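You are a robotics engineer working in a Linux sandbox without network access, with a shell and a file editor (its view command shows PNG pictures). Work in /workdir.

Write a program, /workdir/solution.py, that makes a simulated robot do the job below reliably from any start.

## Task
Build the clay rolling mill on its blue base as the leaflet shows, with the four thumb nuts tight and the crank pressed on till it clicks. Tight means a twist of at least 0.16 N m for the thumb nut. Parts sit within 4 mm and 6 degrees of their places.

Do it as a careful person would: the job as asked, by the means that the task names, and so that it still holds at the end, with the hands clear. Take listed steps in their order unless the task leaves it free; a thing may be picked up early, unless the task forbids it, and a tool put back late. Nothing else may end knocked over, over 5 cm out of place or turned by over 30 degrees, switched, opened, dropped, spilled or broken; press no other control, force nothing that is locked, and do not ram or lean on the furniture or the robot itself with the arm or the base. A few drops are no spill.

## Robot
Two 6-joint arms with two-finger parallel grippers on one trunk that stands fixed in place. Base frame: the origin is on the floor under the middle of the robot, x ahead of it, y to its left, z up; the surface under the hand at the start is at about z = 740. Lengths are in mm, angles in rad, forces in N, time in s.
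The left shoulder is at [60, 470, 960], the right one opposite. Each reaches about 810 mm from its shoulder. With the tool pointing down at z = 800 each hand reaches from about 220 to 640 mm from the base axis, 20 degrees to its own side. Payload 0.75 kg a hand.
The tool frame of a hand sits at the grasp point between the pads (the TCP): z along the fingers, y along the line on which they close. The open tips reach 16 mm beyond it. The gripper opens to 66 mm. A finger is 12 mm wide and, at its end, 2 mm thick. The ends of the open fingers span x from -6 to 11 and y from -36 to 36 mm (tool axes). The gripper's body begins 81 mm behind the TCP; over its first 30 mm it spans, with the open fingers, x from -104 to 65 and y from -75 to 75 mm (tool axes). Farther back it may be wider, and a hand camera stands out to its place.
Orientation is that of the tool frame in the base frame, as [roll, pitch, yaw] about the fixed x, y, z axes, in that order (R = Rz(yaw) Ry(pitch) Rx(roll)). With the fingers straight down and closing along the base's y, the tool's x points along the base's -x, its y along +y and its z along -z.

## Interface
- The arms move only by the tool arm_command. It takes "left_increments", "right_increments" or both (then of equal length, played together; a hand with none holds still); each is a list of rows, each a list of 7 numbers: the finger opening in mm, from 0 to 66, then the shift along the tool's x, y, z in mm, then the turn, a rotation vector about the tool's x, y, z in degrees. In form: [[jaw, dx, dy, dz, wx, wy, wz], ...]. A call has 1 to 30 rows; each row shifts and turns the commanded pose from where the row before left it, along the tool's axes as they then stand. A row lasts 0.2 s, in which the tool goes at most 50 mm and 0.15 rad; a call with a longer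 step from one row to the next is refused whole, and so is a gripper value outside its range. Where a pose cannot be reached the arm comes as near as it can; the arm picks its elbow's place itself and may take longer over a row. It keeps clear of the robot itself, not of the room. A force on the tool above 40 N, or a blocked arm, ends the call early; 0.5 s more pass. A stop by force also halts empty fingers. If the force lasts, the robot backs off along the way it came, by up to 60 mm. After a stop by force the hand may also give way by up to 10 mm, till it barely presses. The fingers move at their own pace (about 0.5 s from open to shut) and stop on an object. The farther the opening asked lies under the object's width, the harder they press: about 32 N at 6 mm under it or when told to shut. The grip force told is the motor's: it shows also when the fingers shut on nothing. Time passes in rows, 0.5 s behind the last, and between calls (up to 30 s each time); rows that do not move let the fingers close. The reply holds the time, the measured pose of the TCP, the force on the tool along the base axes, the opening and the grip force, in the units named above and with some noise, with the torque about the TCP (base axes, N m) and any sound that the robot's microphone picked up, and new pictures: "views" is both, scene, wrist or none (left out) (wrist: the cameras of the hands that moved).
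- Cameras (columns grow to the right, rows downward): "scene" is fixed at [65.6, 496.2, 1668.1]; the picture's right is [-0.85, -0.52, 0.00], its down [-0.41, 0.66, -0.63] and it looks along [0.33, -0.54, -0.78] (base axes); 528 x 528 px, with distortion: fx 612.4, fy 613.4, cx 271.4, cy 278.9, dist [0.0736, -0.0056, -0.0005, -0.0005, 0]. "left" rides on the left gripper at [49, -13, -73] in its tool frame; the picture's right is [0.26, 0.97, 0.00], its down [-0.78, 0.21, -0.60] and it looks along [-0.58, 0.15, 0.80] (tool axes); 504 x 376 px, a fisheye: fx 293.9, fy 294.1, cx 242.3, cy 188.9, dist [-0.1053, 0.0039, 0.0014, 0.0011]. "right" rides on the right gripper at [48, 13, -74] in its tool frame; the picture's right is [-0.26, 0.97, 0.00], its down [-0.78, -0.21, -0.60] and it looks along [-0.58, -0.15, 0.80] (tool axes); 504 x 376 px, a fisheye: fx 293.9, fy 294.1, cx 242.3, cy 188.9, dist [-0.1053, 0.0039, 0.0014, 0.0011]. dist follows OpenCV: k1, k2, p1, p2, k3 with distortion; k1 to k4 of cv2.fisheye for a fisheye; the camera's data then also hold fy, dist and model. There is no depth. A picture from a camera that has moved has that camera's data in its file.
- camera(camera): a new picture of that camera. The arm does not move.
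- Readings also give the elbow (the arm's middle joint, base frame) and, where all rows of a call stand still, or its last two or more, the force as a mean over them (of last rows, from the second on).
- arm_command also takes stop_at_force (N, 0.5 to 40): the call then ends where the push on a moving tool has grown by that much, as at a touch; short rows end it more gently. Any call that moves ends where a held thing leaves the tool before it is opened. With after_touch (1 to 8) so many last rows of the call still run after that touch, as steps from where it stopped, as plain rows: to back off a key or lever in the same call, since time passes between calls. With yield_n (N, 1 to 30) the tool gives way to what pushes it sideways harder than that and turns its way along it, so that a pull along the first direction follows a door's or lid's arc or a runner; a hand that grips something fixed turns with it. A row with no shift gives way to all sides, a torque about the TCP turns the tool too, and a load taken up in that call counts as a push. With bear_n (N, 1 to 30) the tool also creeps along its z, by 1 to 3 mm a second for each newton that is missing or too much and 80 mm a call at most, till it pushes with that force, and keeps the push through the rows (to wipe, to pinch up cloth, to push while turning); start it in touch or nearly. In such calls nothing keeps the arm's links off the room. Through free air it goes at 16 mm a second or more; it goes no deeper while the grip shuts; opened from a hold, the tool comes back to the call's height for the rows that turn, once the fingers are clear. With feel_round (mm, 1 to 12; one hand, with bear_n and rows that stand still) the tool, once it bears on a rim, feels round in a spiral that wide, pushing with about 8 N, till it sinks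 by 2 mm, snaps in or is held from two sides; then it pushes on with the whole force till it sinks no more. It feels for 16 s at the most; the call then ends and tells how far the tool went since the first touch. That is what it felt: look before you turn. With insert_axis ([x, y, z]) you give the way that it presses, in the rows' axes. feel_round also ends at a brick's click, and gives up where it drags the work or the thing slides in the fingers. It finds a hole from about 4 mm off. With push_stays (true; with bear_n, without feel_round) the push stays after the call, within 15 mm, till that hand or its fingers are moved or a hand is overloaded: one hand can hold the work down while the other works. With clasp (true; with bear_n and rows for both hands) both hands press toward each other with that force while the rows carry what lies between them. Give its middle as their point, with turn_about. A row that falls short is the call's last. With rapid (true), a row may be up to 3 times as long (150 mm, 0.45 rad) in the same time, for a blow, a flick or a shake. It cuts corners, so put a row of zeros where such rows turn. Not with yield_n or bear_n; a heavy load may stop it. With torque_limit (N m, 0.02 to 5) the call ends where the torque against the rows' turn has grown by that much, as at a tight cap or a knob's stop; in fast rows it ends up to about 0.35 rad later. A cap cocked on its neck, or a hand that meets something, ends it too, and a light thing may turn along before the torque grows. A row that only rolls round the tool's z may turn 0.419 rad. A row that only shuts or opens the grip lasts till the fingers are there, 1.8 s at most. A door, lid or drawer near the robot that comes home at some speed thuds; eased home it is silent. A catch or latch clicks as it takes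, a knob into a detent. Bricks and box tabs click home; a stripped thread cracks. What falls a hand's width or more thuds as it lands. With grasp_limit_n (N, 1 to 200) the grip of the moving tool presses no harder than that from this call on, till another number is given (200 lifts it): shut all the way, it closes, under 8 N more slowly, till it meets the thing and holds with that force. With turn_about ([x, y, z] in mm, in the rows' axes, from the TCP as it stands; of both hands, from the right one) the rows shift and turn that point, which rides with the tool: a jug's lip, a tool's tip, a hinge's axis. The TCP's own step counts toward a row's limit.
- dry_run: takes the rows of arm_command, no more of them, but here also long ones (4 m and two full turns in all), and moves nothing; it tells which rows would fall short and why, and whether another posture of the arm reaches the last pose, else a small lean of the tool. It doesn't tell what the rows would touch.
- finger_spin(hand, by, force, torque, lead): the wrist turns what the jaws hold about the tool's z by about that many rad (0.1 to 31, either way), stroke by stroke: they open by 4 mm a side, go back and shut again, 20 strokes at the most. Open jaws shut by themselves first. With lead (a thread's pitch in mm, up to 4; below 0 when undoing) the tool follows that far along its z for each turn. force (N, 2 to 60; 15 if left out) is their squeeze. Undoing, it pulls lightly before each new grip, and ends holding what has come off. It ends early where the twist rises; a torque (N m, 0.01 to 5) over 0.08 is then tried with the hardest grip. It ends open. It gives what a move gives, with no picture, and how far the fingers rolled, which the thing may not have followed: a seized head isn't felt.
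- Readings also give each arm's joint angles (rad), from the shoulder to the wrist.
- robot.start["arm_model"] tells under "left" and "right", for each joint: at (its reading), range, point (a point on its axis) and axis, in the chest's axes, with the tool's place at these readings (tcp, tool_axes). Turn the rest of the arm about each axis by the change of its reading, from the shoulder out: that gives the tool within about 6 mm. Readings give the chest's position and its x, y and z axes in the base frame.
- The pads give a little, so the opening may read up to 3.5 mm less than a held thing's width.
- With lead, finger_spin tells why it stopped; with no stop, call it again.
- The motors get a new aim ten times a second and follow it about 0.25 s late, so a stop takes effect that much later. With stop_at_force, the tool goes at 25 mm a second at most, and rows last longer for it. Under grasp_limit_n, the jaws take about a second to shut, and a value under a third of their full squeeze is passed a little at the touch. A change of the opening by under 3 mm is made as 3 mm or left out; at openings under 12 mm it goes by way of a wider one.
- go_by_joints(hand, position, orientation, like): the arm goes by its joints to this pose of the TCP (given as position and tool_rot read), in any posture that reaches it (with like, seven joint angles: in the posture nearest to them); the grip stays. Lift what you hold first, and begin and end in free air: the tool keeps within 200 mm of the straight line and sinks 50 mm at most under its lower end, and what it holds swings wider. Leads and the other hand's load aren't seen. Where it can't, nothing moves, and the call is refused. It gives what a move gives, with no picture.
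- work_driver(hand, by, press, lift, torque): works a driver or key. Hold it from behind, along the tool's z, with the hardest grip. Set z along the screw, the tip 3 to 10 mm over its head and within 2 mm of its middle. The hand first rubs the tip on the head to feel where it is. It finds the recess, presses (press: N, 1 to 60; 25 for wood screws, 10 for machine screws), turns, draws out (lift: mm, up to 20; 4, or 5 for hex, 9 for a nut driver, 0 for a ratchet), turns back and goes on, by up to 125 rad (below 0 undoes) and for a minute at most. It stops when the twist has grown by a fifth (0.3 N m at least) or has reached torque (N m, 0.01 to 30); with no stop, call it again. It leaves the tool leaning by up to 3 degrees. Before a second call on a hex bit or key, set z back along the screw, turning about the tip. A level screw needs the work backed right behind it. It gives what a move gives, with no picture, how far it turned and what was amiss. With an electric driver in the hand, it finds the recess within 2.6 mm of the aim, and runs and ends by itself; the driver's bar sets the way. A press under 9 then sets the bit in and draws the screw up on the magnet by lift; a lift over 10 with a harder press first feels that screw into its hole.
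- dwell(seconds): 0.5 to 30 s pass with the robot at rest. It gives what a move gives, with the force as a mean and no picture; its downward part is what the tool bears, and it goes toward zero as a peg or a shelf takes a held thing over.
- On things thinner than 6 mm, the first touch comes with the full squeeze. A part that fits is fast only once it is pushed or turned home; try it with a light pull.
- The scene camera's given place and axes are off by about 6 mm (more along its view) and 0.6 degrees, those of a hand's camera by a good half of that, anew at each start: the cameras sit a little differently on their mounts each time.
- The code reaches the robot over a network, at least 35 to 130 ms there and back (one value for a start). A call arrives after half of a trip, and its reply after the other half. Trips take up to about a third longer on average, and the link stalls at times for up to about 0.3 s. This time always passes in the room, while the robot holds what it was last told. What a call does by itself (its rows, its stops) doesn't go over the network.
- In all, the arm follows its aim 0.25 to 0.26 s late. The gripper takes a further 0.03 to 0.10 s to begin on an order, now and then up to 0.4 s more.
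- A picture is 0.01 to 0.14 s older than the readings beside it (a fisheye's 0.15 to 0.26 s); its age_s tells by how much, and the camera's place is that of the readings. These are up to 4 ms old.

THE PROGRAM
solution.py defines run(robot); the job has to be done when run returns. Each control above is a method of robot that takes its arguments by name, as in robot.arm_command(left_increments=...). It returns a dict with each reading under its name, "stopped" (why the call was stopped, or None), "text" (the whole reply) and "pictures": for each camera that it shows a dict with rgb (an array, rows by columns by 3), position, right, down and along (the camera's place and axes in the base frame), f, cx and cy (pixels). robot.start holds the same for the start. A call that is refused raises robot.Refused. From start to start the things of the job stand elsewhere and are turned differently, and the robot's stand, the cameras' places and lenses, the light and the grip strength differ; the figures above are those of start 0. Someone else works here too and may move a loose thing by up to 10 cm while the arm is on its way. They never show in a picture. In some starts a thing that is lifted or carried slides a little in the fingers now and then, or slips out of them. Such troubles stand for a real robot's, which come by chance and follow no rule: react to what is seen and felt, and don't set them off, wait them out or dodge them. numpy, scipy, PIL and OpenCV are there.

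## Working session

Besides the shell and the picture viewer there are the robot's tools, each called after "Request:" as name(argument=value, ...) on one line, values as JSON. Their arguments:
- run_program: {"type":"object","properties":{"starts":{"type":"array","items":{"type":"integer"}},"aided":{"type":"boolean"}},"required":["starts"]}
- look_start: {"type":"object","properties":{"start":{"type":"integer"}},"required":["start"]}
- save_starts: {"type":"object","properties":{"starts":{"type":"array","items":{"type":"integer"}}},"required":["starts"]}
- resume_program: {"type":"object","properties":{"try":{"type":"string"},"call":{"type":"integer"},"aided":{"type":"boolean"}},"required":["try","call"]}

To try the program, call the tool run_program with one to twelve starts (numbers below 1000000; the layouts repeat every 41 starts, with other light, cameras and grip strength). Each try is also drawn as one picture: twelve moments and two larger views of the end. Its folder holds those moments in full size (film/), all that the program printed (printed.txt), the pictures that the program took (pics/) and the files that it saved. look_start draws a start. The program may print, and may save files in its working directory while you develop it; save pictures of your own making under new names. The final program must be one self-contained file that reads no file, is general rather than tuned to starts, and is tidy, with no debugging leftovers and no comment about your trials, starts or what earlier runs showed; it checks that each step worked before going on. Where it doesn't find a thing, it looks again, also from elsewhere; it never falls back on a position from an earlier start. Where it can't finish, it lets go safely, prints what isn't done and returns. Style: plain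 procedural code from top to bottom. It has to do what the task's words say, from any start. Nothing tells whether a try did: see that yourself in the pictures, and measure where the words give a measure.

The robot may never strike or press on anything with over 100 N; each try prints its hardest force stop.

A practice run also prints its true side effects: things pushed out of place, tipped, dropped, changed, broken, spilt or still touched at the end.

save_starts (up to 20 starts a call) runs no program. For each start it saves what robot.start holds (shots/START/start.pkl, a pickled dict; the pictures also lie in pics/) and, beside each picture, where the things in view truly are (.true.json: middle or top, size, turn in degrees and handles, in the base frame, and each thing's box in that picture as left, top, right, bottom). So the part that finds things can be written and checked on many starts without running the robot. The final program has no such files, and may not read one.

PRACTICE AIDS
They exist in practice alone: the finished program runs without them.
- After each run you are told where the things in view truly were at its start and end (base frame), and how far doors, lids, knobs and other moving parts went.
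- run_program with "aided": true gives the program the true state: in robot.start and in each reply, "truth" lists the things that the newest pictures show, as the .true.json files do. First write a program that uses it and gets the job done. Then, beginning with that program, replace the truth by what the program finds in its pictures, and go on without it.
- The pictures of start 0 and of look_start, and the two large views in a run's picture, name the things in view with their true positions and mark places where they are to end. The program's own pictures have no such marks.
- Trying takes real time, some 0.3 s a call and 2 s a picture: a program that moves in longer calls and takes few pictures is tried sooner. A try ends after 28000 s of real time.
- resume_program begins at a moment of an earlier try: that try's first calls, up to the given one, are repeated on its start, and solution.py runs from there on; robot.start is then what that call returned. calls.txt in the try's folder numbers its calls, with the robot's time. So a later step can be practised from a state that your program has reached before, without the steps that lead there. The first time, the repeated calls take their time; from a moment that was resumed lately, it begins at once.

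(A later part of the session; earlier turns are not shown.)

```bash
cd /workdir && ls dev/src && wc -l dev/src/*.py | tail -1 && diff -r dev/src dev/src_060 | head -40 && grep -n "def tuck_board" -A110 dev/src/i_task.py
```

```text
a_geom.py
b_kin.py
c_move.py
d_kit.py
e_see.py
ef_fallen.py
f_plan.py
g_order.py
h_hands.py
i_task.py
  2484 total
diff -r dev/src/i_task.py dev/src_060/i_task.py
169c169
<         corner = min(corners, key=lambda c: strain(arm, tipped(c, 1, 5, -5), 2.5)
---
>         corner = min(corners, key=lambda c: strain(arm, tipped(c, 1, 3, -5), 2.5)
172,173c172,173
<         glide(job, arm, tipped(corner, 1, 5, -6), 8)
<         settle(job, arm, tipped(corner, 1, 5, -6), 1.0, arm.held.pose[:3, 3], tries=5)
---
>         glide(job, arm, tipped(corner, 1, 3, -6), 8)
>         settle(job, arm, tipped(corner, 1, 3, -6), 1.0, arm.held.pose[:3, 3], tries=5)
175,176c175,176
<         settle(job, arm, tipped(corner, 1, 5, -3), 0.5, arm.held.pose[:3, 3])
<         for stage in (1, 5, 3), (1, -2, 4.5), (0.6, -0.5, 7.5), (0, 1.1, 8.5):
---
>         settle(job, arm, tipped(corner, 1, 3, -3), 0.5, arm.held.pose[:3, 3])
>         for stage in (1, 3, 3), (1, -2, 4.5), (0.6, -0.5, 7.5), (0, 1.1, 8.5):
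158:def tuck_board(job, arm, seat):
159-    """Dips a corner of the board's foot into the pocket, slides it into the pocket's corner and stands it up."""
160-    def tipped(corner, share, inset, depth):
161-        low = seat.pose[:3, 3] + corner * (9.5, 29.5, 0)
162-        tilt = spin(share * np.array([-2.5 * corner[1], 5 * corner[0], 0]) * DEG, low)
163-        aside = shift((1.1 - inset) * corner + (seat.entry - depth) * Z)
164-        return place_of(job.base) @ aside @ tilt @ seat.goal @ inverse(arm.held.pose)
165-
166-    corners = [np.array([s, t, 0]) for s in PAIR for t in PAIR]
167-    at_first, tried = arm.held.pose, []
168-    for _ in range(3):
169-        corner = min(corners, key=lambda c: strain(arm, tipped(c, 1, 5, -5), 2.5)
170-                     + sum(20 * (c[0] == t[0]) + 3 * (c[1] == t[1]) for t in tried))
171-        tried.append(corner)
172-        glide(job, arm, tipped(corner, 1, 5, -6), 8)
173-        settle(job, arm, tipped(corner, 1, 5, -6), 1.0, arm.held.pose[:3, 3], tries=5)
174-        check_hand(job, arm)
175-        settle(job, arm, tipped(corner, 1, 5, -3), 0.5, arm.held.pose[:3, 3])
176-        for stage in (1, 5, 3), (1, -2, 4.5), (0.6, -0.5, 7.5), (0, 1.1, 8.5):
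177-            feed(job, arm, tipped(corner, *stage), 2)
178-        check_hand(job, arm)
179-        if way_left(job, seat, arm.held) < 3:
180-            return 0
181-        if apart(at_first, arm.held.pose)[1] > 8:
182-            break
183-    back_out(job, arm, seat)
184-
185-
186-def hand_over(job, arm, seat, pose):
187-    """From now on the base carries the seat's part. The work on it may have moved the base a little."""
188-    arm.held, seat.part = None, seat.part or arm.held
189-    seat.part.carrier, seat.part.pose = job.base, pose
190-    loosen(job, job.base, (0.5, 0.5, 0), (0, 0, 0.3))
191-    loosen(job, seat.part, (0.7, 0.7, 1.5), 0.7, afresh=True)
192-
193-
194-def lower_part(job, arm, seat, depth):
195-    """Lowers a block, a roller or a board and lets it go. A block is kept outward, where it passes the roller's end."""
196-    outward = place_of(job.base)[:3, 1] * np.sign(seat.pose[1, 3])
197-    for aside in (1.2, 3, 4.5):
198-        short = 0
199-        while depth > seat.drop and short < 3.5:
200-            depth = max(seat.drop, depth - 30)
201-            short = feed(job, arm, shift(aside * outward) @ tool_for(job, arm, seat, depth), 8)
202-        if short < 3.5 or aside == 4.5:
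203-            break
204-        depth += short + 8
205-        glide(job, arm, shift((aside + 1.5) * outward) @ tool_for(job, arm, seat, depth), 4)
206-    centred = tool_for(job, arm, seat, way_left(job, seat, arm.held))
207-    ease(job, arm)
208-    grip(job, arm, arm.width + (12 if clearance(job, true_pose(arm), arm.width + 12, obstacles(job)) > 1.5 else 6))
209-    hand_over(job, arm, seat, seat.goal)
210-    glide(job, arm, backed(centred, 25), 10)
211-
212-
213-def draw_tight(job, arm):
214-    """Turns a nut on in small steps, as long as the fingers stay on it. Tells whether the twist has come to TIGHT."""
215-    twists, start = [0], true_pose(arm)
216-    while len(twists) < 12 and arm.joints[5] < ROLL_END + 0.1 and apart(start, true_pose(arm))[0] < 4:
217-        roll(job, arm, joints_of(arm, arm.command)[5] + 3 * DEG)
218-        twists.append(job.reply[arm.name + "_torque"][2])
219-        if min(twists[-2:]) > TIGHT - 0.05 and max(twists[-2:]) > TIGHT:
220-            return True
221-    return False
222-
223-
224-def nut_height(seat):
225-    return seat.part.pose[2, 3] - seat.pose[2, 3]
226-
227-
228-def over_nut(job, arm, seat, height):
229-    """The tool upright on a stud's axis, that high over the cap, and turned as it is now."""
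230-    here = true_pose(arm)
231-    return frame(turn(np.cross(Z, here[:3, 2])) @ here[:3, :3], apply(place_of(job.base) @ seat.pose, Z * height))
232-
233-
234-def over_cap(job, arm, seat):
235-    return (true_pose(arm) - place_of(job.base) @ seat.pose)[2, 3]
236-
237-
238-def grip_nut(job, arm, seat):
239-    """Turns the open fingers back, clear above the nut on its stud, and takes it anew. Tells whether they hold it."""
240-    for _ in range(3):
241-        glide(job, arm, over_nut(job, arm, seat, 44 + nut_height(seat)), 10)
242-        roll(job, arm, -ROLL_END)
243-        look(job, arm)
244-        need_mill(job)
245-        low = 24 + 0.7 * nut_height(seat)
246-        settle(job, arm, over_nut(job, arm, seat, low + 19), 1.0, slack=(0.5, 0.5, 2), tries=3)
247-        glide(job, arm, over_nut(job, arm, seat, low), 7)
248-        settle(job, arm, over_nut(job, arm, seat, low), 1.2, slack=(0.5, 0.5, 1.2), tries=4)
249-        if -3.5 < over_cap(job, arm, seat) - low < 4.5:
250-            ease(job, arm)
251-            grip(job, arm, 0)
252-            return near_width(arm, 25)
253-    return False
254-
255-
256-def tighten(job, arm, seat, height):
257-    """Runs the nut that the fingers hold on its stud down the thread, stroke by stroke, and draws it tight."""
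258-    for _ in range(16):
259-        before, start = arm.joints[5], true_pose(arm)
260-        met = not roll(job, arm, ROLL_END, 0.4 if height > 3.5 else 0.2, torque_limit=0.12)
261-        if arm.held is not None and apart(start, true_pose(arm))[0] > 8:
262-            back_out(job, arm, seat)
263-        seat.tight = met and over_cap(job, arm, seat) > 19.5 and draw_tight(job, arm)
264-        height -= PITCH * (arm.joints[5] - before) / (2 * np.pi)
265-        grip(job, arm, 37)
266-        realign(job, arm)
267-        hand_over(job, arm, seat, shift(Z * max(height, 0)) @ seat.pose)
268-        if seat.tight:
```

```bash
cd /workdir && cat dev/q24.py && python3 dev/q24.py 2>&1 | tail -40; cat dev/tail.py | head -120
```

```text
import glob,re,collections
S=collections.defaultdict(list)
for f in sorted(glob.glob('/workdir/runs/0[45][0-9]_start*/out.txt')):
    if int(f.split('/')[3][:3])<47: continue
    L=[l for l in open(f) if 'CHECKP' not in l]
    for i,l in enumerate(L):
        m=re.search(r'take (.*?)#.*lean(-?\d+) at\[(.*?)\]',l)
        if not m: continue
        at=tuple(abs(round(float(v))) for v in m[3].split());mode=None;res='?';n=0
        for k in L[i+1:]:
            if 'fit_part' in k: mode='fit'
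            if 'set_down' in k and mode is None: mode='move'
            if ' feed [' in k: n+=1
            if 'TROUBLE' in k: res=k.split('TROUBLE')[1].strip().replace(m[1],'');break
            if 'SEATED' in k or 'fill_seat' in k: res='ok';break
        if mode and m[1]=='feed board': S[(mode,at)].append((res if res!='ok' else f'ok{n//4}',f.split('/')[3],int(m[2])))
for k,v in sorted(S.items()):
    print(k,dict(collections.Counter(r[0] for r in v)))
    print('    ',[(r[1],r[2]) for r in v if not r[0].startswith('ok') and 'slip' not in r[0]])
('fit', (0, 0, 66)) {'ok1': 78, 'ok2': 2, 'the  slipped out of the fingers': 1, 'ok3': 4}
     []
('fit', (0, 25, 66)) {'ok1': 8, 'the  slipped out of the fingers': 1}
     []
('fit', (0, 48, 70)) {'ok3': 3, 'ok1': 28, 'the  does not go in': 6, 'ok2': 3}
     [('052_start41', 10), ('053_start56', 30), ('054_start62', 20), ('055_start79', 20), ('059_start82', 10), ('059_start93', 0)]
('move', (0, 0, 66)) {'ok0': 6}
     []
('move', (0, 48, 74)) {'ok0': 10}
     []
('move', (20, 48, 74)) {'ok0': 1}
     []
('move', (22, 48, 72)) {'ok0': 1}
     []
('move', (24, 48, 68)) {'ok0': 1}
     []
('move', (25, 50, 60)) {'ok0': 1}
     []


# ================================================================ DEV ONLY
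import pickle, sys, time, os, traceback, functools
np.set_printoptions(suppress=True, linewidth=200, precision=1)
DEV = Record(calls=0, job=None, depth=0, t0=time.time(), clock=0, truth=[])
ALLKINDS = {k.name: k for k in KINDS + [REST]}
NAMES = {'rolling mill base': BASE, 'bearing block': BEARING, 'spacer block': SPACER, 'cap block': CAP, 'idle roller': IDLER, 'drive roller': DRIVER, 'feed board': BOARD, 'thumb nut': NUT, 'hand crank': CRANK, 'roller rest': REST}
def say(*a):
    print(f'[{DEV.calls:4d}]' + '  ' * DEV.depth, *a, file=DEV.out, flush=True)
class Spy:
    def __init__(s, robot): s.r = robot; s.start = robot.start; s.Refused = robot.Refused
    def __getattr__(s, n):
        f = getattr(s.r, n)
        def g(**kw):
            DEV.calls += 1
            try: r = f(**kw)
            except s.Refused as e:
                say('!! REFUSED', n, str(e)[:200]); raise
            DEV.clock = r.get('clock', DEV.clock)
            if r.get('truth'): DEV.truth = r['truth']['things'] if isinstance(r['truth'], dict) else r['truth']
            extra = [l for l in r['text'].split('\n') if l.strip() and not l.startswith(('clock', 'left_', 'right_', 'chest', 'It is shown', 'picture', 'Picture'))]
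            if (r.get('stopped') and 'torque grew' not in r['stopped']) or 'out of reach' in r['text'] or 'heard' in r['text']: say('!!', n, 'stopped:', str(r.get('stopped'))[:90], '|', ' / '.join(l for l in extra if not l.startswith(('stopped', 'left joints', 'right joints')))[:300])
            DEV.trace.append((DEV.calls, n, {k: v for k, v in kw.items() if 'incr' not in k}, dict({k: v for k, v in r.items() if k not in ('pictures', 'truth')}, cmd=[(a.command, a.way.copy()) for a in DEV.job.arms] if DEV.job else None, rows={k: len(v) for k, v in kw.items() if 'incr' in k})))
            return r
        return g
class Pk(pickle.Pickler):
    def persistent_id(s, o):
        if isinstance(o, Spy): return 'robot'
        if isinstance(o, Record) and ALLKINDS.get(getattr(o, 'name', None)) is o: return o.name
class Up(pickle.Unpickler):
    def persistent_load(s, i): return DEV.robot if i == 'robot' else ALLKINDS[i]
def slim(job):
    j = Record(**vars(job)); j.reply = {k: v for k, v in job.reply.items() if k != 'pictures'}; return j
def checkpoint(job, label):
    with open(f'ck_{DEV.calls}.pkl', 'wb') as f: Pk(f).dump(slim(job))
    say('CHECKPOINT', label, f'clock {DEV.clock:.0f} real {time.time()-DEV.t0:.0f}')
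def brief(v):
    if isinstance(v, Record):
        if hasattr(v, 'joints'): return v.name
        if hasattr(v, 'carrier'): return f'{v.kind.name}#{v.number}@{spot(v).round()}' + (f'up{place_of(v)[2,:3].round(1)}v{v.votes:.1f}' if v.strayed or place_of(v)[2,2] < .9 else '')
        if hasattr(v, 'entry'): return f'seat:{v.kind.name}{v.pose[:3,3]}'
        if hasattr(v, 'hold'): return f'way({v.arm.name} c{v.cost:.1f} lean{v.hold.lean} at{v.hold.tool[:3,3]} jaw{v.jaw})'
        if hasattr(v, 'take'): return f'move({brief(v.thing)} c{v.cost:.1f} to {v.goal[:3,3].round()})'
        return ''
    if isinstance(v, np.ndarray): return str(v[:3, 3] if v.shape == (4, 4) else v if v.size < 8 else '')
    if isinstance(v, list): return '[' + ' '.join(map(brief, v[:3])) + ']'
    return f'{v:.1f}' if isinstance(v, float) else str(v)
def traced(name, ck=False, after=None, quiet=False):
    f = globals().get(name)
    if f is None: return
    def g(job, *a, **kw):
        DEV.job = job
        if ck and hasattr(job, 'reply') and not (name == 'fill_seat' and a[0].part is not None): checkpoint(job, name)
        if not quiet: say(name, *map(brief, a))
        DEV.depth += 1
        try: r = f(job, *a, **kw)
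        except Trouble as t:
            if not hasattr(t, 'said'): say('TROUBLE', t); t.said = 1
            raise
        except Exception as t:
            if not hasattr(t, 'said'): say('Error', traceback.format_exc()); t.said = 1
            raise
        finally: DEV.depth -= 1
        if after: after(r, job, *a, **kw)
        elif r is not None and r is not True and r is not False: say(name, '->', brief(r))
        return r
    globals()[name] = g
def overlay(job, view, arm, sc=1.5):
    im = cv2.resize((255 * (view.lens['rgb'][:, :, ::-1] / 255.) ** .75).astype(np.uint8), None, fx=sc, fy=sc, interpolation=cv2.INTER_CUBIC)
    cam = inverse(true_pose(arm) @ arm.mount); sc_ = [(t, cam @ place_of(t)) for t in job.things]
    for t, C in sc_:
        if C[2, 3] < -50 or norm(C[:3, 3]) > 420: continue
        e = outline(t.kind, inverse(C)[:3, 3]); e = e[in_sight(view, t.kind, C, e[:, :3], [(o.kind, inverse(D)) for o, D in sc_ if o is not t and norm(D[:3, 3] - C[:3, 3]) < 200])]
        if len(e):
            for q in project(view.lens, apply(C, e[:, :3])): cv2.circle(im, tuple(np.round(((q + .5) * sc - .5) * 4).astype(int)), 3, (255, 0, 255) if t.seen_at == job.looks else (0, 255, 255), -1, cv2.LINE_AA, 2)
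    return im[::-1, ::-1]
def after_look(view, job, arm):
    cv2.imwrite(f'v{DEV.calls:04d}.jpg', overlay(job, view, arm), [1, 85])
    near = [(t, r) for t, r in view.fits if r.range < 230 or t is job.base]
    say('look', arm.name[0], f'gap{arm.gap:.1f}', ' '.join(f'{t.kind.name[:3]}{t.number}:{r.share:.1f}/{r.support:.1f}/s{r.surprise:.1f}' for t, r in near), *([f'HELD {"" if just_seen(job, arm.held) else "UNSEEN"}', to_step(arm.held.pose)[:3]] if arm.held else []))
def after_settle(r, job, arm, T, within=0.6, point=(0, 0, 0), *a, **kw):
    m = correction(arm, T, point, (1, 1, 1))[1]; say('settle', m[:3], m[3:] / DEG, 'F', np.array(job.reply[arm.name + '_contact_force']))
def after_lower(r, job, arm, T, *a, **kw):
    m = correction(arm, T, (0, 0, 0), (1, 1, 1))[1]; say('feed', T[:3, 3], 'miss', m[:3], m[3:] / DEG, 'F', np.array(job.reply[arm.name + '_contact_force']))
def after_grip(r, job, arm, *a, **kw): say('grip', arm.name[0], a[0], 'gap', arm.gap, 'force', job.reply[arm.name + '_finger_force'])
_add_thing = add_thing
def add_thing(job, *a):
    t = _add_thing(job, *a); t.number = job.count = vars(job).get('count', 0); job.count += 1; return t
_study = study
def study(job, arm, picture):
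    if job.base is not None:
        with open(f's{DEV.calls:04d}.pkl', 'wb') as f: Pk(f).dump((slim(job), arm.name, picture, DEV.truth))
    return _study(job, arm, picture)
_refit = refit
def refit(job, view, arm, thing, *a, **kw):
    p, n = thing.pose, len(view.fits); r = _refit(job, view, arm, thing, *a, **kw)
    if len(view.fits) > n: say('refit', thing.kind.name, to_step(inverse(p) @ thing.pose) / [1, 1, 1, DEG, DEG, DEG], f'{view.fits[-1][1].support:.2f}')
    return r
_find_fallen, _try_guess = find_fallen, try_guess
def find_fallen(job, kind, p, shots):
    with open(f'f{DEV.calls:04d}.pkl', 'wb') as f: Pk(f).dump((slim(job), kind, p, [(a.name, {k: v for k, v in r.items() if k != 'pictures'}, v.lens, v.camera, v.colours[kind.colour], np.packbits(v.free)) for a, r, v in shots]))
    DEV.merits = []; n = job.count; _find_fallen(job, kind, p, shots); t = job.things[-1]
    say('FALLEN', kind.name, p.round(), brief(t) if t.number >= n else None, sorted(DEV.merits)[::-1][:4])
def try_guess(job, kind, T, propped, shots, keep=False):
    m = _try_guess(job, kind, T, propped, shots, keep)
    if not keep: DEV.merits.append((round(float(m), 1), int(T[2, 2] * 10), int(propped)))
    return m
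_forget = forget
def forget(job, thing):
    if job.base is not None and thing.seen and not thing.doubtful: say('FORGET', brief(thing))
    _forget(job, thing)
def dev_wrap():
    for n in ('bring_base_near', 'move_part', 'draw_base', 'fill_seat', 'fit_part', 'tighten', 'press_crank'): traced(n, True)
    traced('roll', after=lambda r, job, arm, *a, **kw: say('roll', r, round(arm.joints[5] / DEG, 1), 'tz', job.reply[arm.name + '_torque'][2]), quiet=True)
    for n in ('take', 'set_down', 'clear_hands', 'examine', 'lower_part', 'return_to_seat'): traced(n)
    def after_fit(r, job, arm, seat):
        t = seat.part; say('SEATED', seat.kind.name, 'seen', just_seen(job, t), to_step(inverse(seat.goal) @ t.pose) / [1, 1, 1, DEG, DEG, DEG])
    traced('fit_part', after=after_fit, quiet=True)
    traced('look', after=after_look, quiet=True); traced('settle', after=after_settle, quiet=True); traced('feed', after=after_lower, quiet=True); traced('grip', after=after_grip, quiet=True)
```

```bash
cd /workdir && cp dev/src_060/i_task.py dev/src/i_task.py && cat dev/src/a_geom.py dev/src/b_kin.py dev/src/c_move.py
```

```text
"""Builds the clay rolling mill from its kit, in the order of the leaflet."""
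from contextlib import suppress
from itertools import product
from types import SimpleNamespace as Record

import cv2
import numpy as np
from scipy.spatial.transform import Rotation

TABLE = 740.0
DEG = np.pi / 180
X, Y, Z = np.eye(3)
DOWN = np.diag([-1.0, 1.0, -1.0])
NO_POINTS = np.zeros((0, 3))


class Trouble(Exception):
    """A step did not work."""


class Lost(Trouble):
    """A thing is nowhere to be seen, so that it is of no use to try again."""


# ---------------------------------------------------------------- geometry

def norm(v):
    return float(np.linalg.norm(v))


def unit(v):
    return np.asarray(v, float) / (norm(v) + 1e-12)


def turn(v):
    return cv2.Rodrigues(np.array(v, float))[0]


def turn_vector(R):
    return cv2.Rodrigues(np.array(R, float))[0].ravel()


def frame(R=np.eye(3), p=(0, 0, 0)):
    T = np.eye(4)
    T[:3, :3], T[:3, 3] = R, p
    return T


def shift(p):
    return frame(p=p)


def spin(v, about=(0, 0, 0)):
    R = turn(v)
    return frame(R, about - R @ about)


def inverse(T):
    return frame(T[:3, :3].T, -T[:3, :3].T @ T[:3, 3])


def apply(T, P):
    return np.asarray(P, float) @ T[:3, :3].T + T[:3, 3]


def from_step(v):
    return frame(turn(v[3:]), v[:3])


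def to_step(T):
    """Shift and turn vector of a frame; exact also for very small turns."""
    R = T[:3, :3]
    w = np.array([R[2, 1] - R[1, 2], R[0, 2] - R[2, 0], R[1, 0] - R[0, 1]]) / 2
    return np.r_[T[:3, 3], w if np.trace(R) > 2.9999 else turn_vector(R)]


def apart(A, B):
    """Distance in mm and angle in degrees between two frames."""
    step = to_step(inverse(A) @ B)
    return norm(step[:3]), norm(step[3:]) / DEG


def between(A, B, share):
    return A @ from_step(share * to_step(inverse(A) @ B))


def heading(T):
    return np.arctan2(T[1, 0], T[0, 0])


def pointing(p, yaw=0.0, lean=0.0):
    """Tool frame at p whose fingers lean from straight down toward the bearing yaw."""
    return frame(turn(Z * yaw * DEG) @ turn(-Y * lean * DEG) @ DOWN, p)


# ---------------------------------------------------------------- arm kinematics

JOINT_LOW = np.array([-2.9, -1.55, 0.12, -3.03, 0.08, -3.03])
JOINT_HIGH = np.array([2.9, 1.412, 2.8, 3.03, 2.18, 3.03])
# Spread of an arm's own errors: joint zeros, sag under weight, stand, tool, link lengths, and a passing rest.
ARM_SPREAD = np.r_[np.array([1.5, 1.4, 1.5, 3.5, 1.8, 2.8, 0.5, 0.7, 2, 2]) * DEG, [4] * 3, [0.7 * DEG] * 2,
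                   [2.5] * 3, [0.7 * DEG] * 2, [2] * 2, [0.5] * 3, [0.15 * DEG] * 3]


def make_arm(start, name):
    model = start["arm_model"][name]
    shoulder, elbow, wrist = (np.array(model["point"][j]) for j in (1, 3, 5))
    arm = Record(name=name, kind=None, grey=np.full(3, 130.0), knows_grey=False, knows_base=False, slopes=None,
                 side=1 if name == "left" else -1, jaw=66.0, held=None, way=np.zeros(6), setbacks=[],
                 shoulder=shoulder + start["chest position"], errors=np.zeros(len(ARM_SPREAD)),
                 links=np.array([norm(elbow - shoulder), norm(wrist - elbow), norm(model["tcp"] - wrist)]))
    take_readings(arm, start)
    arm.command = arm.sent = arm.faded_at = arm.read
    return arm


def take_readings(arm, reply):
    a, b, c = reply[arm.name + "_tool_rot"]
    arm.read = frame(turn(Z * c) @ turn(Y * b) @ turn(X * a), reply[arm.name + "_position"])
    arm.joints = joints_of(arm, arm.read)
    arm.gap, arm.posture = reply[arm.name + "_finger_gap"], list(reply[arm.name + "_joint angles"])


def reach(arm, T):
    """Distance from the shoulder to the wrist."""
    return norm(T[:3, 3] - arm.links[2] * T[:3, 2] - arm.shoulder)


def joints_of(arm, T):
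    upper, lower, hand = arm.links
    w = T[:3, 3] - hand * T[:3, 2] - arm.shoulder
    bend = np.arccos(np.clip((w @ w - upper ** 2 - lower ** 2) / (2 * upper * lower), -1, 1))
    tilt = np.arctan2(np.hypot(w[0], w[1]), w[2]) - np.arctan2(lower * np.sin(bend), upper + lower * np.cos(bend))
    waist = np.arctan2(w[1], w[0])
    R = (turn(Z * waist) @ turn(Y * (tilt + bend))).T @ T[:3, :3]
    return np.array([waist, tilt, bend, np.arctan2(R[1, 2], R[0, 2]), np.arccos(np.clip(R[2, 2], -1, 1)),
                     np.arctan2(R[2, 1], -R[2, 0])])


def chain(q, links):
    """Joint axes, points on them, and the tool frame, all from the shoulder."""
    R, p, axes, points = np.eye(3), np.zeros(3), [], []
    for axis, angle, length in zip((Z, Y, Y, Z, Y, Z), q, (0, links[0], links[1], 0, 0, links[2])):
        axes.append(R @ axis)
        points.append(p)
        R = R @ turn(axis * angle)
        p = p + R[:, 2] * length
    return np.array(axes), np.array(points), frame(R, p)


def pose_of(arm, q):
    """The tool's pose as the motors reckon it."""
    return shift(arm.shoulder) @ chain(q, arm.links)[2]


def moments(q, links):
    """How hard the arm's weight pulls on each joint, in a unit of its own."""
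    axes, points, T = chain(q, links)
    centres = np.array([points[2] / 2, (points[2] + points[4]) / 2, T[:3, 3] - 110 * T[:3, 2]])
    masses = 0.008, 0.007, 0.009
    levers = np.array([masses[first:] @ (centres[first:] - p) for p, first in zip(points, (0, 0, 1, 2, 2, 2))])
    return levers[:, 0] * axes[:, 1] - levers[:, 1] * axes[:, 0]


def true_pose(arm, q=None, errors=None):
    """The tool's pose with the errors that the pictures have shown so far."""
    q = arm.joints if q is None else q
    e = arm.errors if errors is None else errors
    T = chain(q + e[:6] + np.r_[0, e[6:10], 0] * moments(q, arm.links), arm.links + np.r_[e[20:22], 0])[2]
    return frame(turn([e[13], e[14], 0]), arm.shoulder + e[10:13]) @ T @ from_step(np.r_[e[15:20], 0] + e[22:])


def joints_for(arm, T):
    """The joint readings at which the tool truly stands at T."""
    goal = T
    for _ in range(5):
        q = joints_of(arm, goal)
        goal = pose_of(arm, q) @ inverse(true_pose(arm, q)) @ T
    return joints_of(arm, goal)


# ---------------------------------------------------------------- moving the soft arms

STIFFNESS = np.array([2850, 4100, 5000, 1260, 3300, 200]) / DEG  # N mm per rad


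def friction(arm, q):
    """By how much friction lets each joint trail its aim."""
    return ([0.14, 0.64, 0.33, 0.15, 0.23, 0.21] + np.abs(moments(q, arm.links)) * [0, 0.08, 0.05, 0.2, 0.1, 0]) * DEG


def aim_for(arm, q, way=0):
    """The aim that holds the joints at q against the arm's weight and, if they are going this way, against friction."""
    return q - moments(q, arm.links) * [0, 0.197, 0.115, 0.55, 0.33, 0] * DEG + way * friction(arm, q)


def rows_for(arm, aims):
    rows = []
    for q in aims:
        T = pose_of(arm, np.clip(q, JOINT_LOW, JOINT_HIGH))
        step = to_step(inverse(arm.command) @ T)
        pieces = int(max(norm(step[:3]) / 48, norm(step[3:]) / 0.145)) + 1
        for k in range(pieces):
            part = between(arm.command, T, 1 / (pieces - k))
            step = to_step(inverse(arm.command) @ part)
            rows.append([float(v) for v in np.r_[arm.jaw, step[:3], step[3:] / DEG]])
            arm.command = part
    return rows


def note_reply(job, reply):
    for arm in job.arms:
        take_readings(arm, reply)
    job.reply = reply
    job.clicked |= any(sound in str(reply.get("heard")) for sound in ("snap", "click"))


def near_width(arm, width):
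    return -4.5 < arm.gap - width < 2.5


def realign(job, arm):
    """Sets the arm's aim anew where it stands. Rows are relative: one that fell short would tell on all others."""
    T = pose_of(arm, np.clip(aim_for(arm, arm.joints), JOINT_LOW, JOINT_HIGH))
    with suppress(job.robot.Refused):
        job.robot.go_by_joints(hand=arm.name, position=T[:3, 3].tolist(), like=arm.posture,
                               orientation=Rotation.from_matrix(T[:3, :3]).as_euler("xyz").tolist())
        arm.command, arm.sent, arm.way = T, T, np.zeros(6)


def send(job, moves, **options):
    """Sends rows for one arm or both. Tells whether they ran to their end."""
    try:
        note_reply(job, job.robot.arm_command(**{arm.name + "_increments": rows for arm, rows in moves}, **options))
    except job.robot.Refused as refusal:
        for arm, _ in moves:
            arm.command = arm.sent
        raise Trouble(f"a move was refused: {refusal}")
    fell_short = "out of reach" in job.reply["text"]
    for arm, _ in moves:
        if job.reply["stopped"]:
            arm.command, arm.way = arm.read, np.zeros(6)
        if fell_short or job.reply["stopped"] and "torque_limit" not in options:
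            realign(job, arm)
        arm.sent = arm.command
        if arm.held is not None and arm.jaw == 0 and arm.gap < arm.width - 4.5:
            thing, job.fallen = arm.held, arm.held.kind
            forget(job, thing)
            arm.held = None
            raise Trouble(f"the {thing.kind.name} slipped out of the fingers")
    return not job.reply["stopped"] and not fell_short


def play(job, moves, **options):
    """Plays joint aims for one arm or both. Tells whether they ran to their end."""
    moves = [(arm, rows_for(arm, aims)) for arm, aims in moves]
    count = max(len(rows) for _, rows in moves)
    for arm, rows in moves:
        rows += [[arm.jaw, 0, 0, 0, 0, 0, 0]] * (count - len(rows))
    return all(send(job, [(arm, rows[k:k + 30]) for arm, rows in moves], **options) for k in range(0, count, 30))


def aims_along(arm, path):
    """Aims that lead each joint by its friction, so that the arm itself keeps to the path."""
    aims, last = [], arm.joints
    for q in path:
        arm.way = np.where(np.abs(q - last) > 0.02 * DEG, np.sign(q - last), arm.way)
        aims.append(aim_for(arm, q, arm.way))
        last = q
    return aims


def paced(arm, path, pace):
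    """Takes points from a joint path, pace mm apart, with a soft start and end."""
    path = np.array([arm.joints, *path])
    poses = [pose_of(arm, q) for q in path]
    steps = [apart(a, b) for a, b in zip(poses, poses[1:])]
    way = np.r_[0, np.cumsum([max(mm / pace, degrees / min(7.5, pace / 3), 1e-6) for mm, degrees in steps])]
    count = int(way[-1]) + (3 if way[-1] > 1.5 else 1)
    speed = np.minimum(np.minimum(np.arange(count), np.arange(count)[::-1]) * 0.35 + 0.35, 1)
    marks = np.cumsum(speed) / speed.sum() * way[-1]
    return np.array([np.interp(marks, way, path[:, j]) for j in range(6)]).T


def joints_along(arm, poses):
    """Joint readings for these poses. A wrist joint that would pass its end stays there."""
    return list(np.clip(np.unwrap([joints_for(arm, T) for T in poses], axis=0), JOINT_LOW, JOINT_HIGH))


def straight(arm, A, B):
    count = int(max(apart(A, B)[0] / 12, apart(A, B)[1] / 4)) + 1
    return joints_along(arm, [between(A, B, k / count) for k in range(count + 1)])[1:]


def follow(job, arm, path, pace=35.0):
    return play(job, [(arm, aims_along(arm, paced(arm, path, pace)))])


def glide(job, arm, T, pace=15.0):
    """Moves the tool on a straight line to its true pose T."""
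    return follow(job, arm, straight(arm, true_pose(arm), T), pace)


def rest(job, arm, **options):
    return play(job, [(arm, [joints_of(arm, arm.command)])], **options)


def ease(job, arm):
    """Takes the strain off the joints where they stand, so that they do not creep on."""
    arm.way = np.zeros(6)
    play(job, [(arm, [aim_for(arm, arm.joints)])])


def grip(job, arm, opening, **options):
    arm.jaw = float(np.clip(opening, 0, 66))
    rest(job, arm, **options)


def roll(job, arm, to, step=0.4, **options):
    """Turns the last joint alone, to this angle. Tells whether it got there."""
    angle = to - joints_of(arm, arm.command)[5]
    count = int(abs(angle) / step) + 1
    arm.command = arm.command @ spin(Z * angle)
    return send(job, [(arm, [[arm.jaw, 0, 0, 0, 0, 0, float(angle / count / DEG)]] * count)], **options)


def correction(arm, T, point, slack):
    """The joint step that best brings the tool to T, judged at a point of the tool."""
    now = true_pose(arm)
    axes, points, _ = chain(arm.joints, arm.links)
    at = apply(now, point)
    J = np.c_[np.cross(axes, at - arm.shoulder - points), axes].T
    miss = np.r_[apply(T, point) - at, turn_vector(T[:3, :3] @ now[:3, :3].T)]
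    weight = 1 / np.r_[slack, [0.5 * DEG] * 3]
    A = J * weight[:, None]
    freedom = np.array([2, 0.2, 0.4, 0.15, 0.15, 0.5]) * DEG
    return np.linalg.solve(A.T @ A + np.diag(freedom ** -2), A.T @ (weight * miss)), miss


def nudge(job, arm, step, stuck=0):
    """Moves the joints by a small step. One that turns round, or that is stuck, has its friction to overcome first."""
    step = step * min(1, 6 * DEG / (np.abs(step).max() + 1e-9))
    active = np.abs(step) > np.array([0.03, 0.12, 0.07, 0.12, 0.12, 0.15]) * DEG
    way = np.where(active, np.sign(step), arm.way)
    turning_round = np.abs(way - arm.way) * [0.6, 0.88, 0.5, 0.6, 0.5, 0.6]
    share = np.where(way != arm.way, turning_round, stuck * np.array([0, 0.2, 0, 0, 0, 0]))
    arm.way, step = way, active * (0.9 * step + way * share * friction(arm, arm.joints))
    return play(job, [(arm, [joints_of(arm, arm.command) + step])])


def settle(job, arm, T, within=0.6, point=(0, 0, 0), slack=(0.4, 0.4, 1.0), tries=8):
    """Corrects the aim from the readings till the tool stands at T in free air. Tells by how much it is still off."""
    stuck = 0
    for left in range(tries, -1, -1):
        step, miss = correction(arm, T, point, slack)
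        near = norm(miss[:3] / slack) * min(slack) < within and norm(miss[3:]) < (0.5 + 0.5 * within) * DEG
        before = arm.joints
        if near or left == 0 or not nudge(job, arm, step, stuck):
            return norm(miss[:3])
        stuck = np.sign(step) * (arm.joints - before) < 0.1 * DEG


def push(job, arm, T, point, force):
    """Aims beyond T, for each joint by as much as it gives way when that point of the tool bears this force."""
    q = joints_for(arm, T)
    axes, points, tool = chain(q, arm.links)
    give = np.cross(axes, apply(tool, point) - points) @ force / STIFFNESS
    arm.way = np.sign(give)
    return play(job, [(arm, [aim_for(arm, q, arm.way * [1, 0, 0, 1, 1, 1]) + give] * 2)])
```

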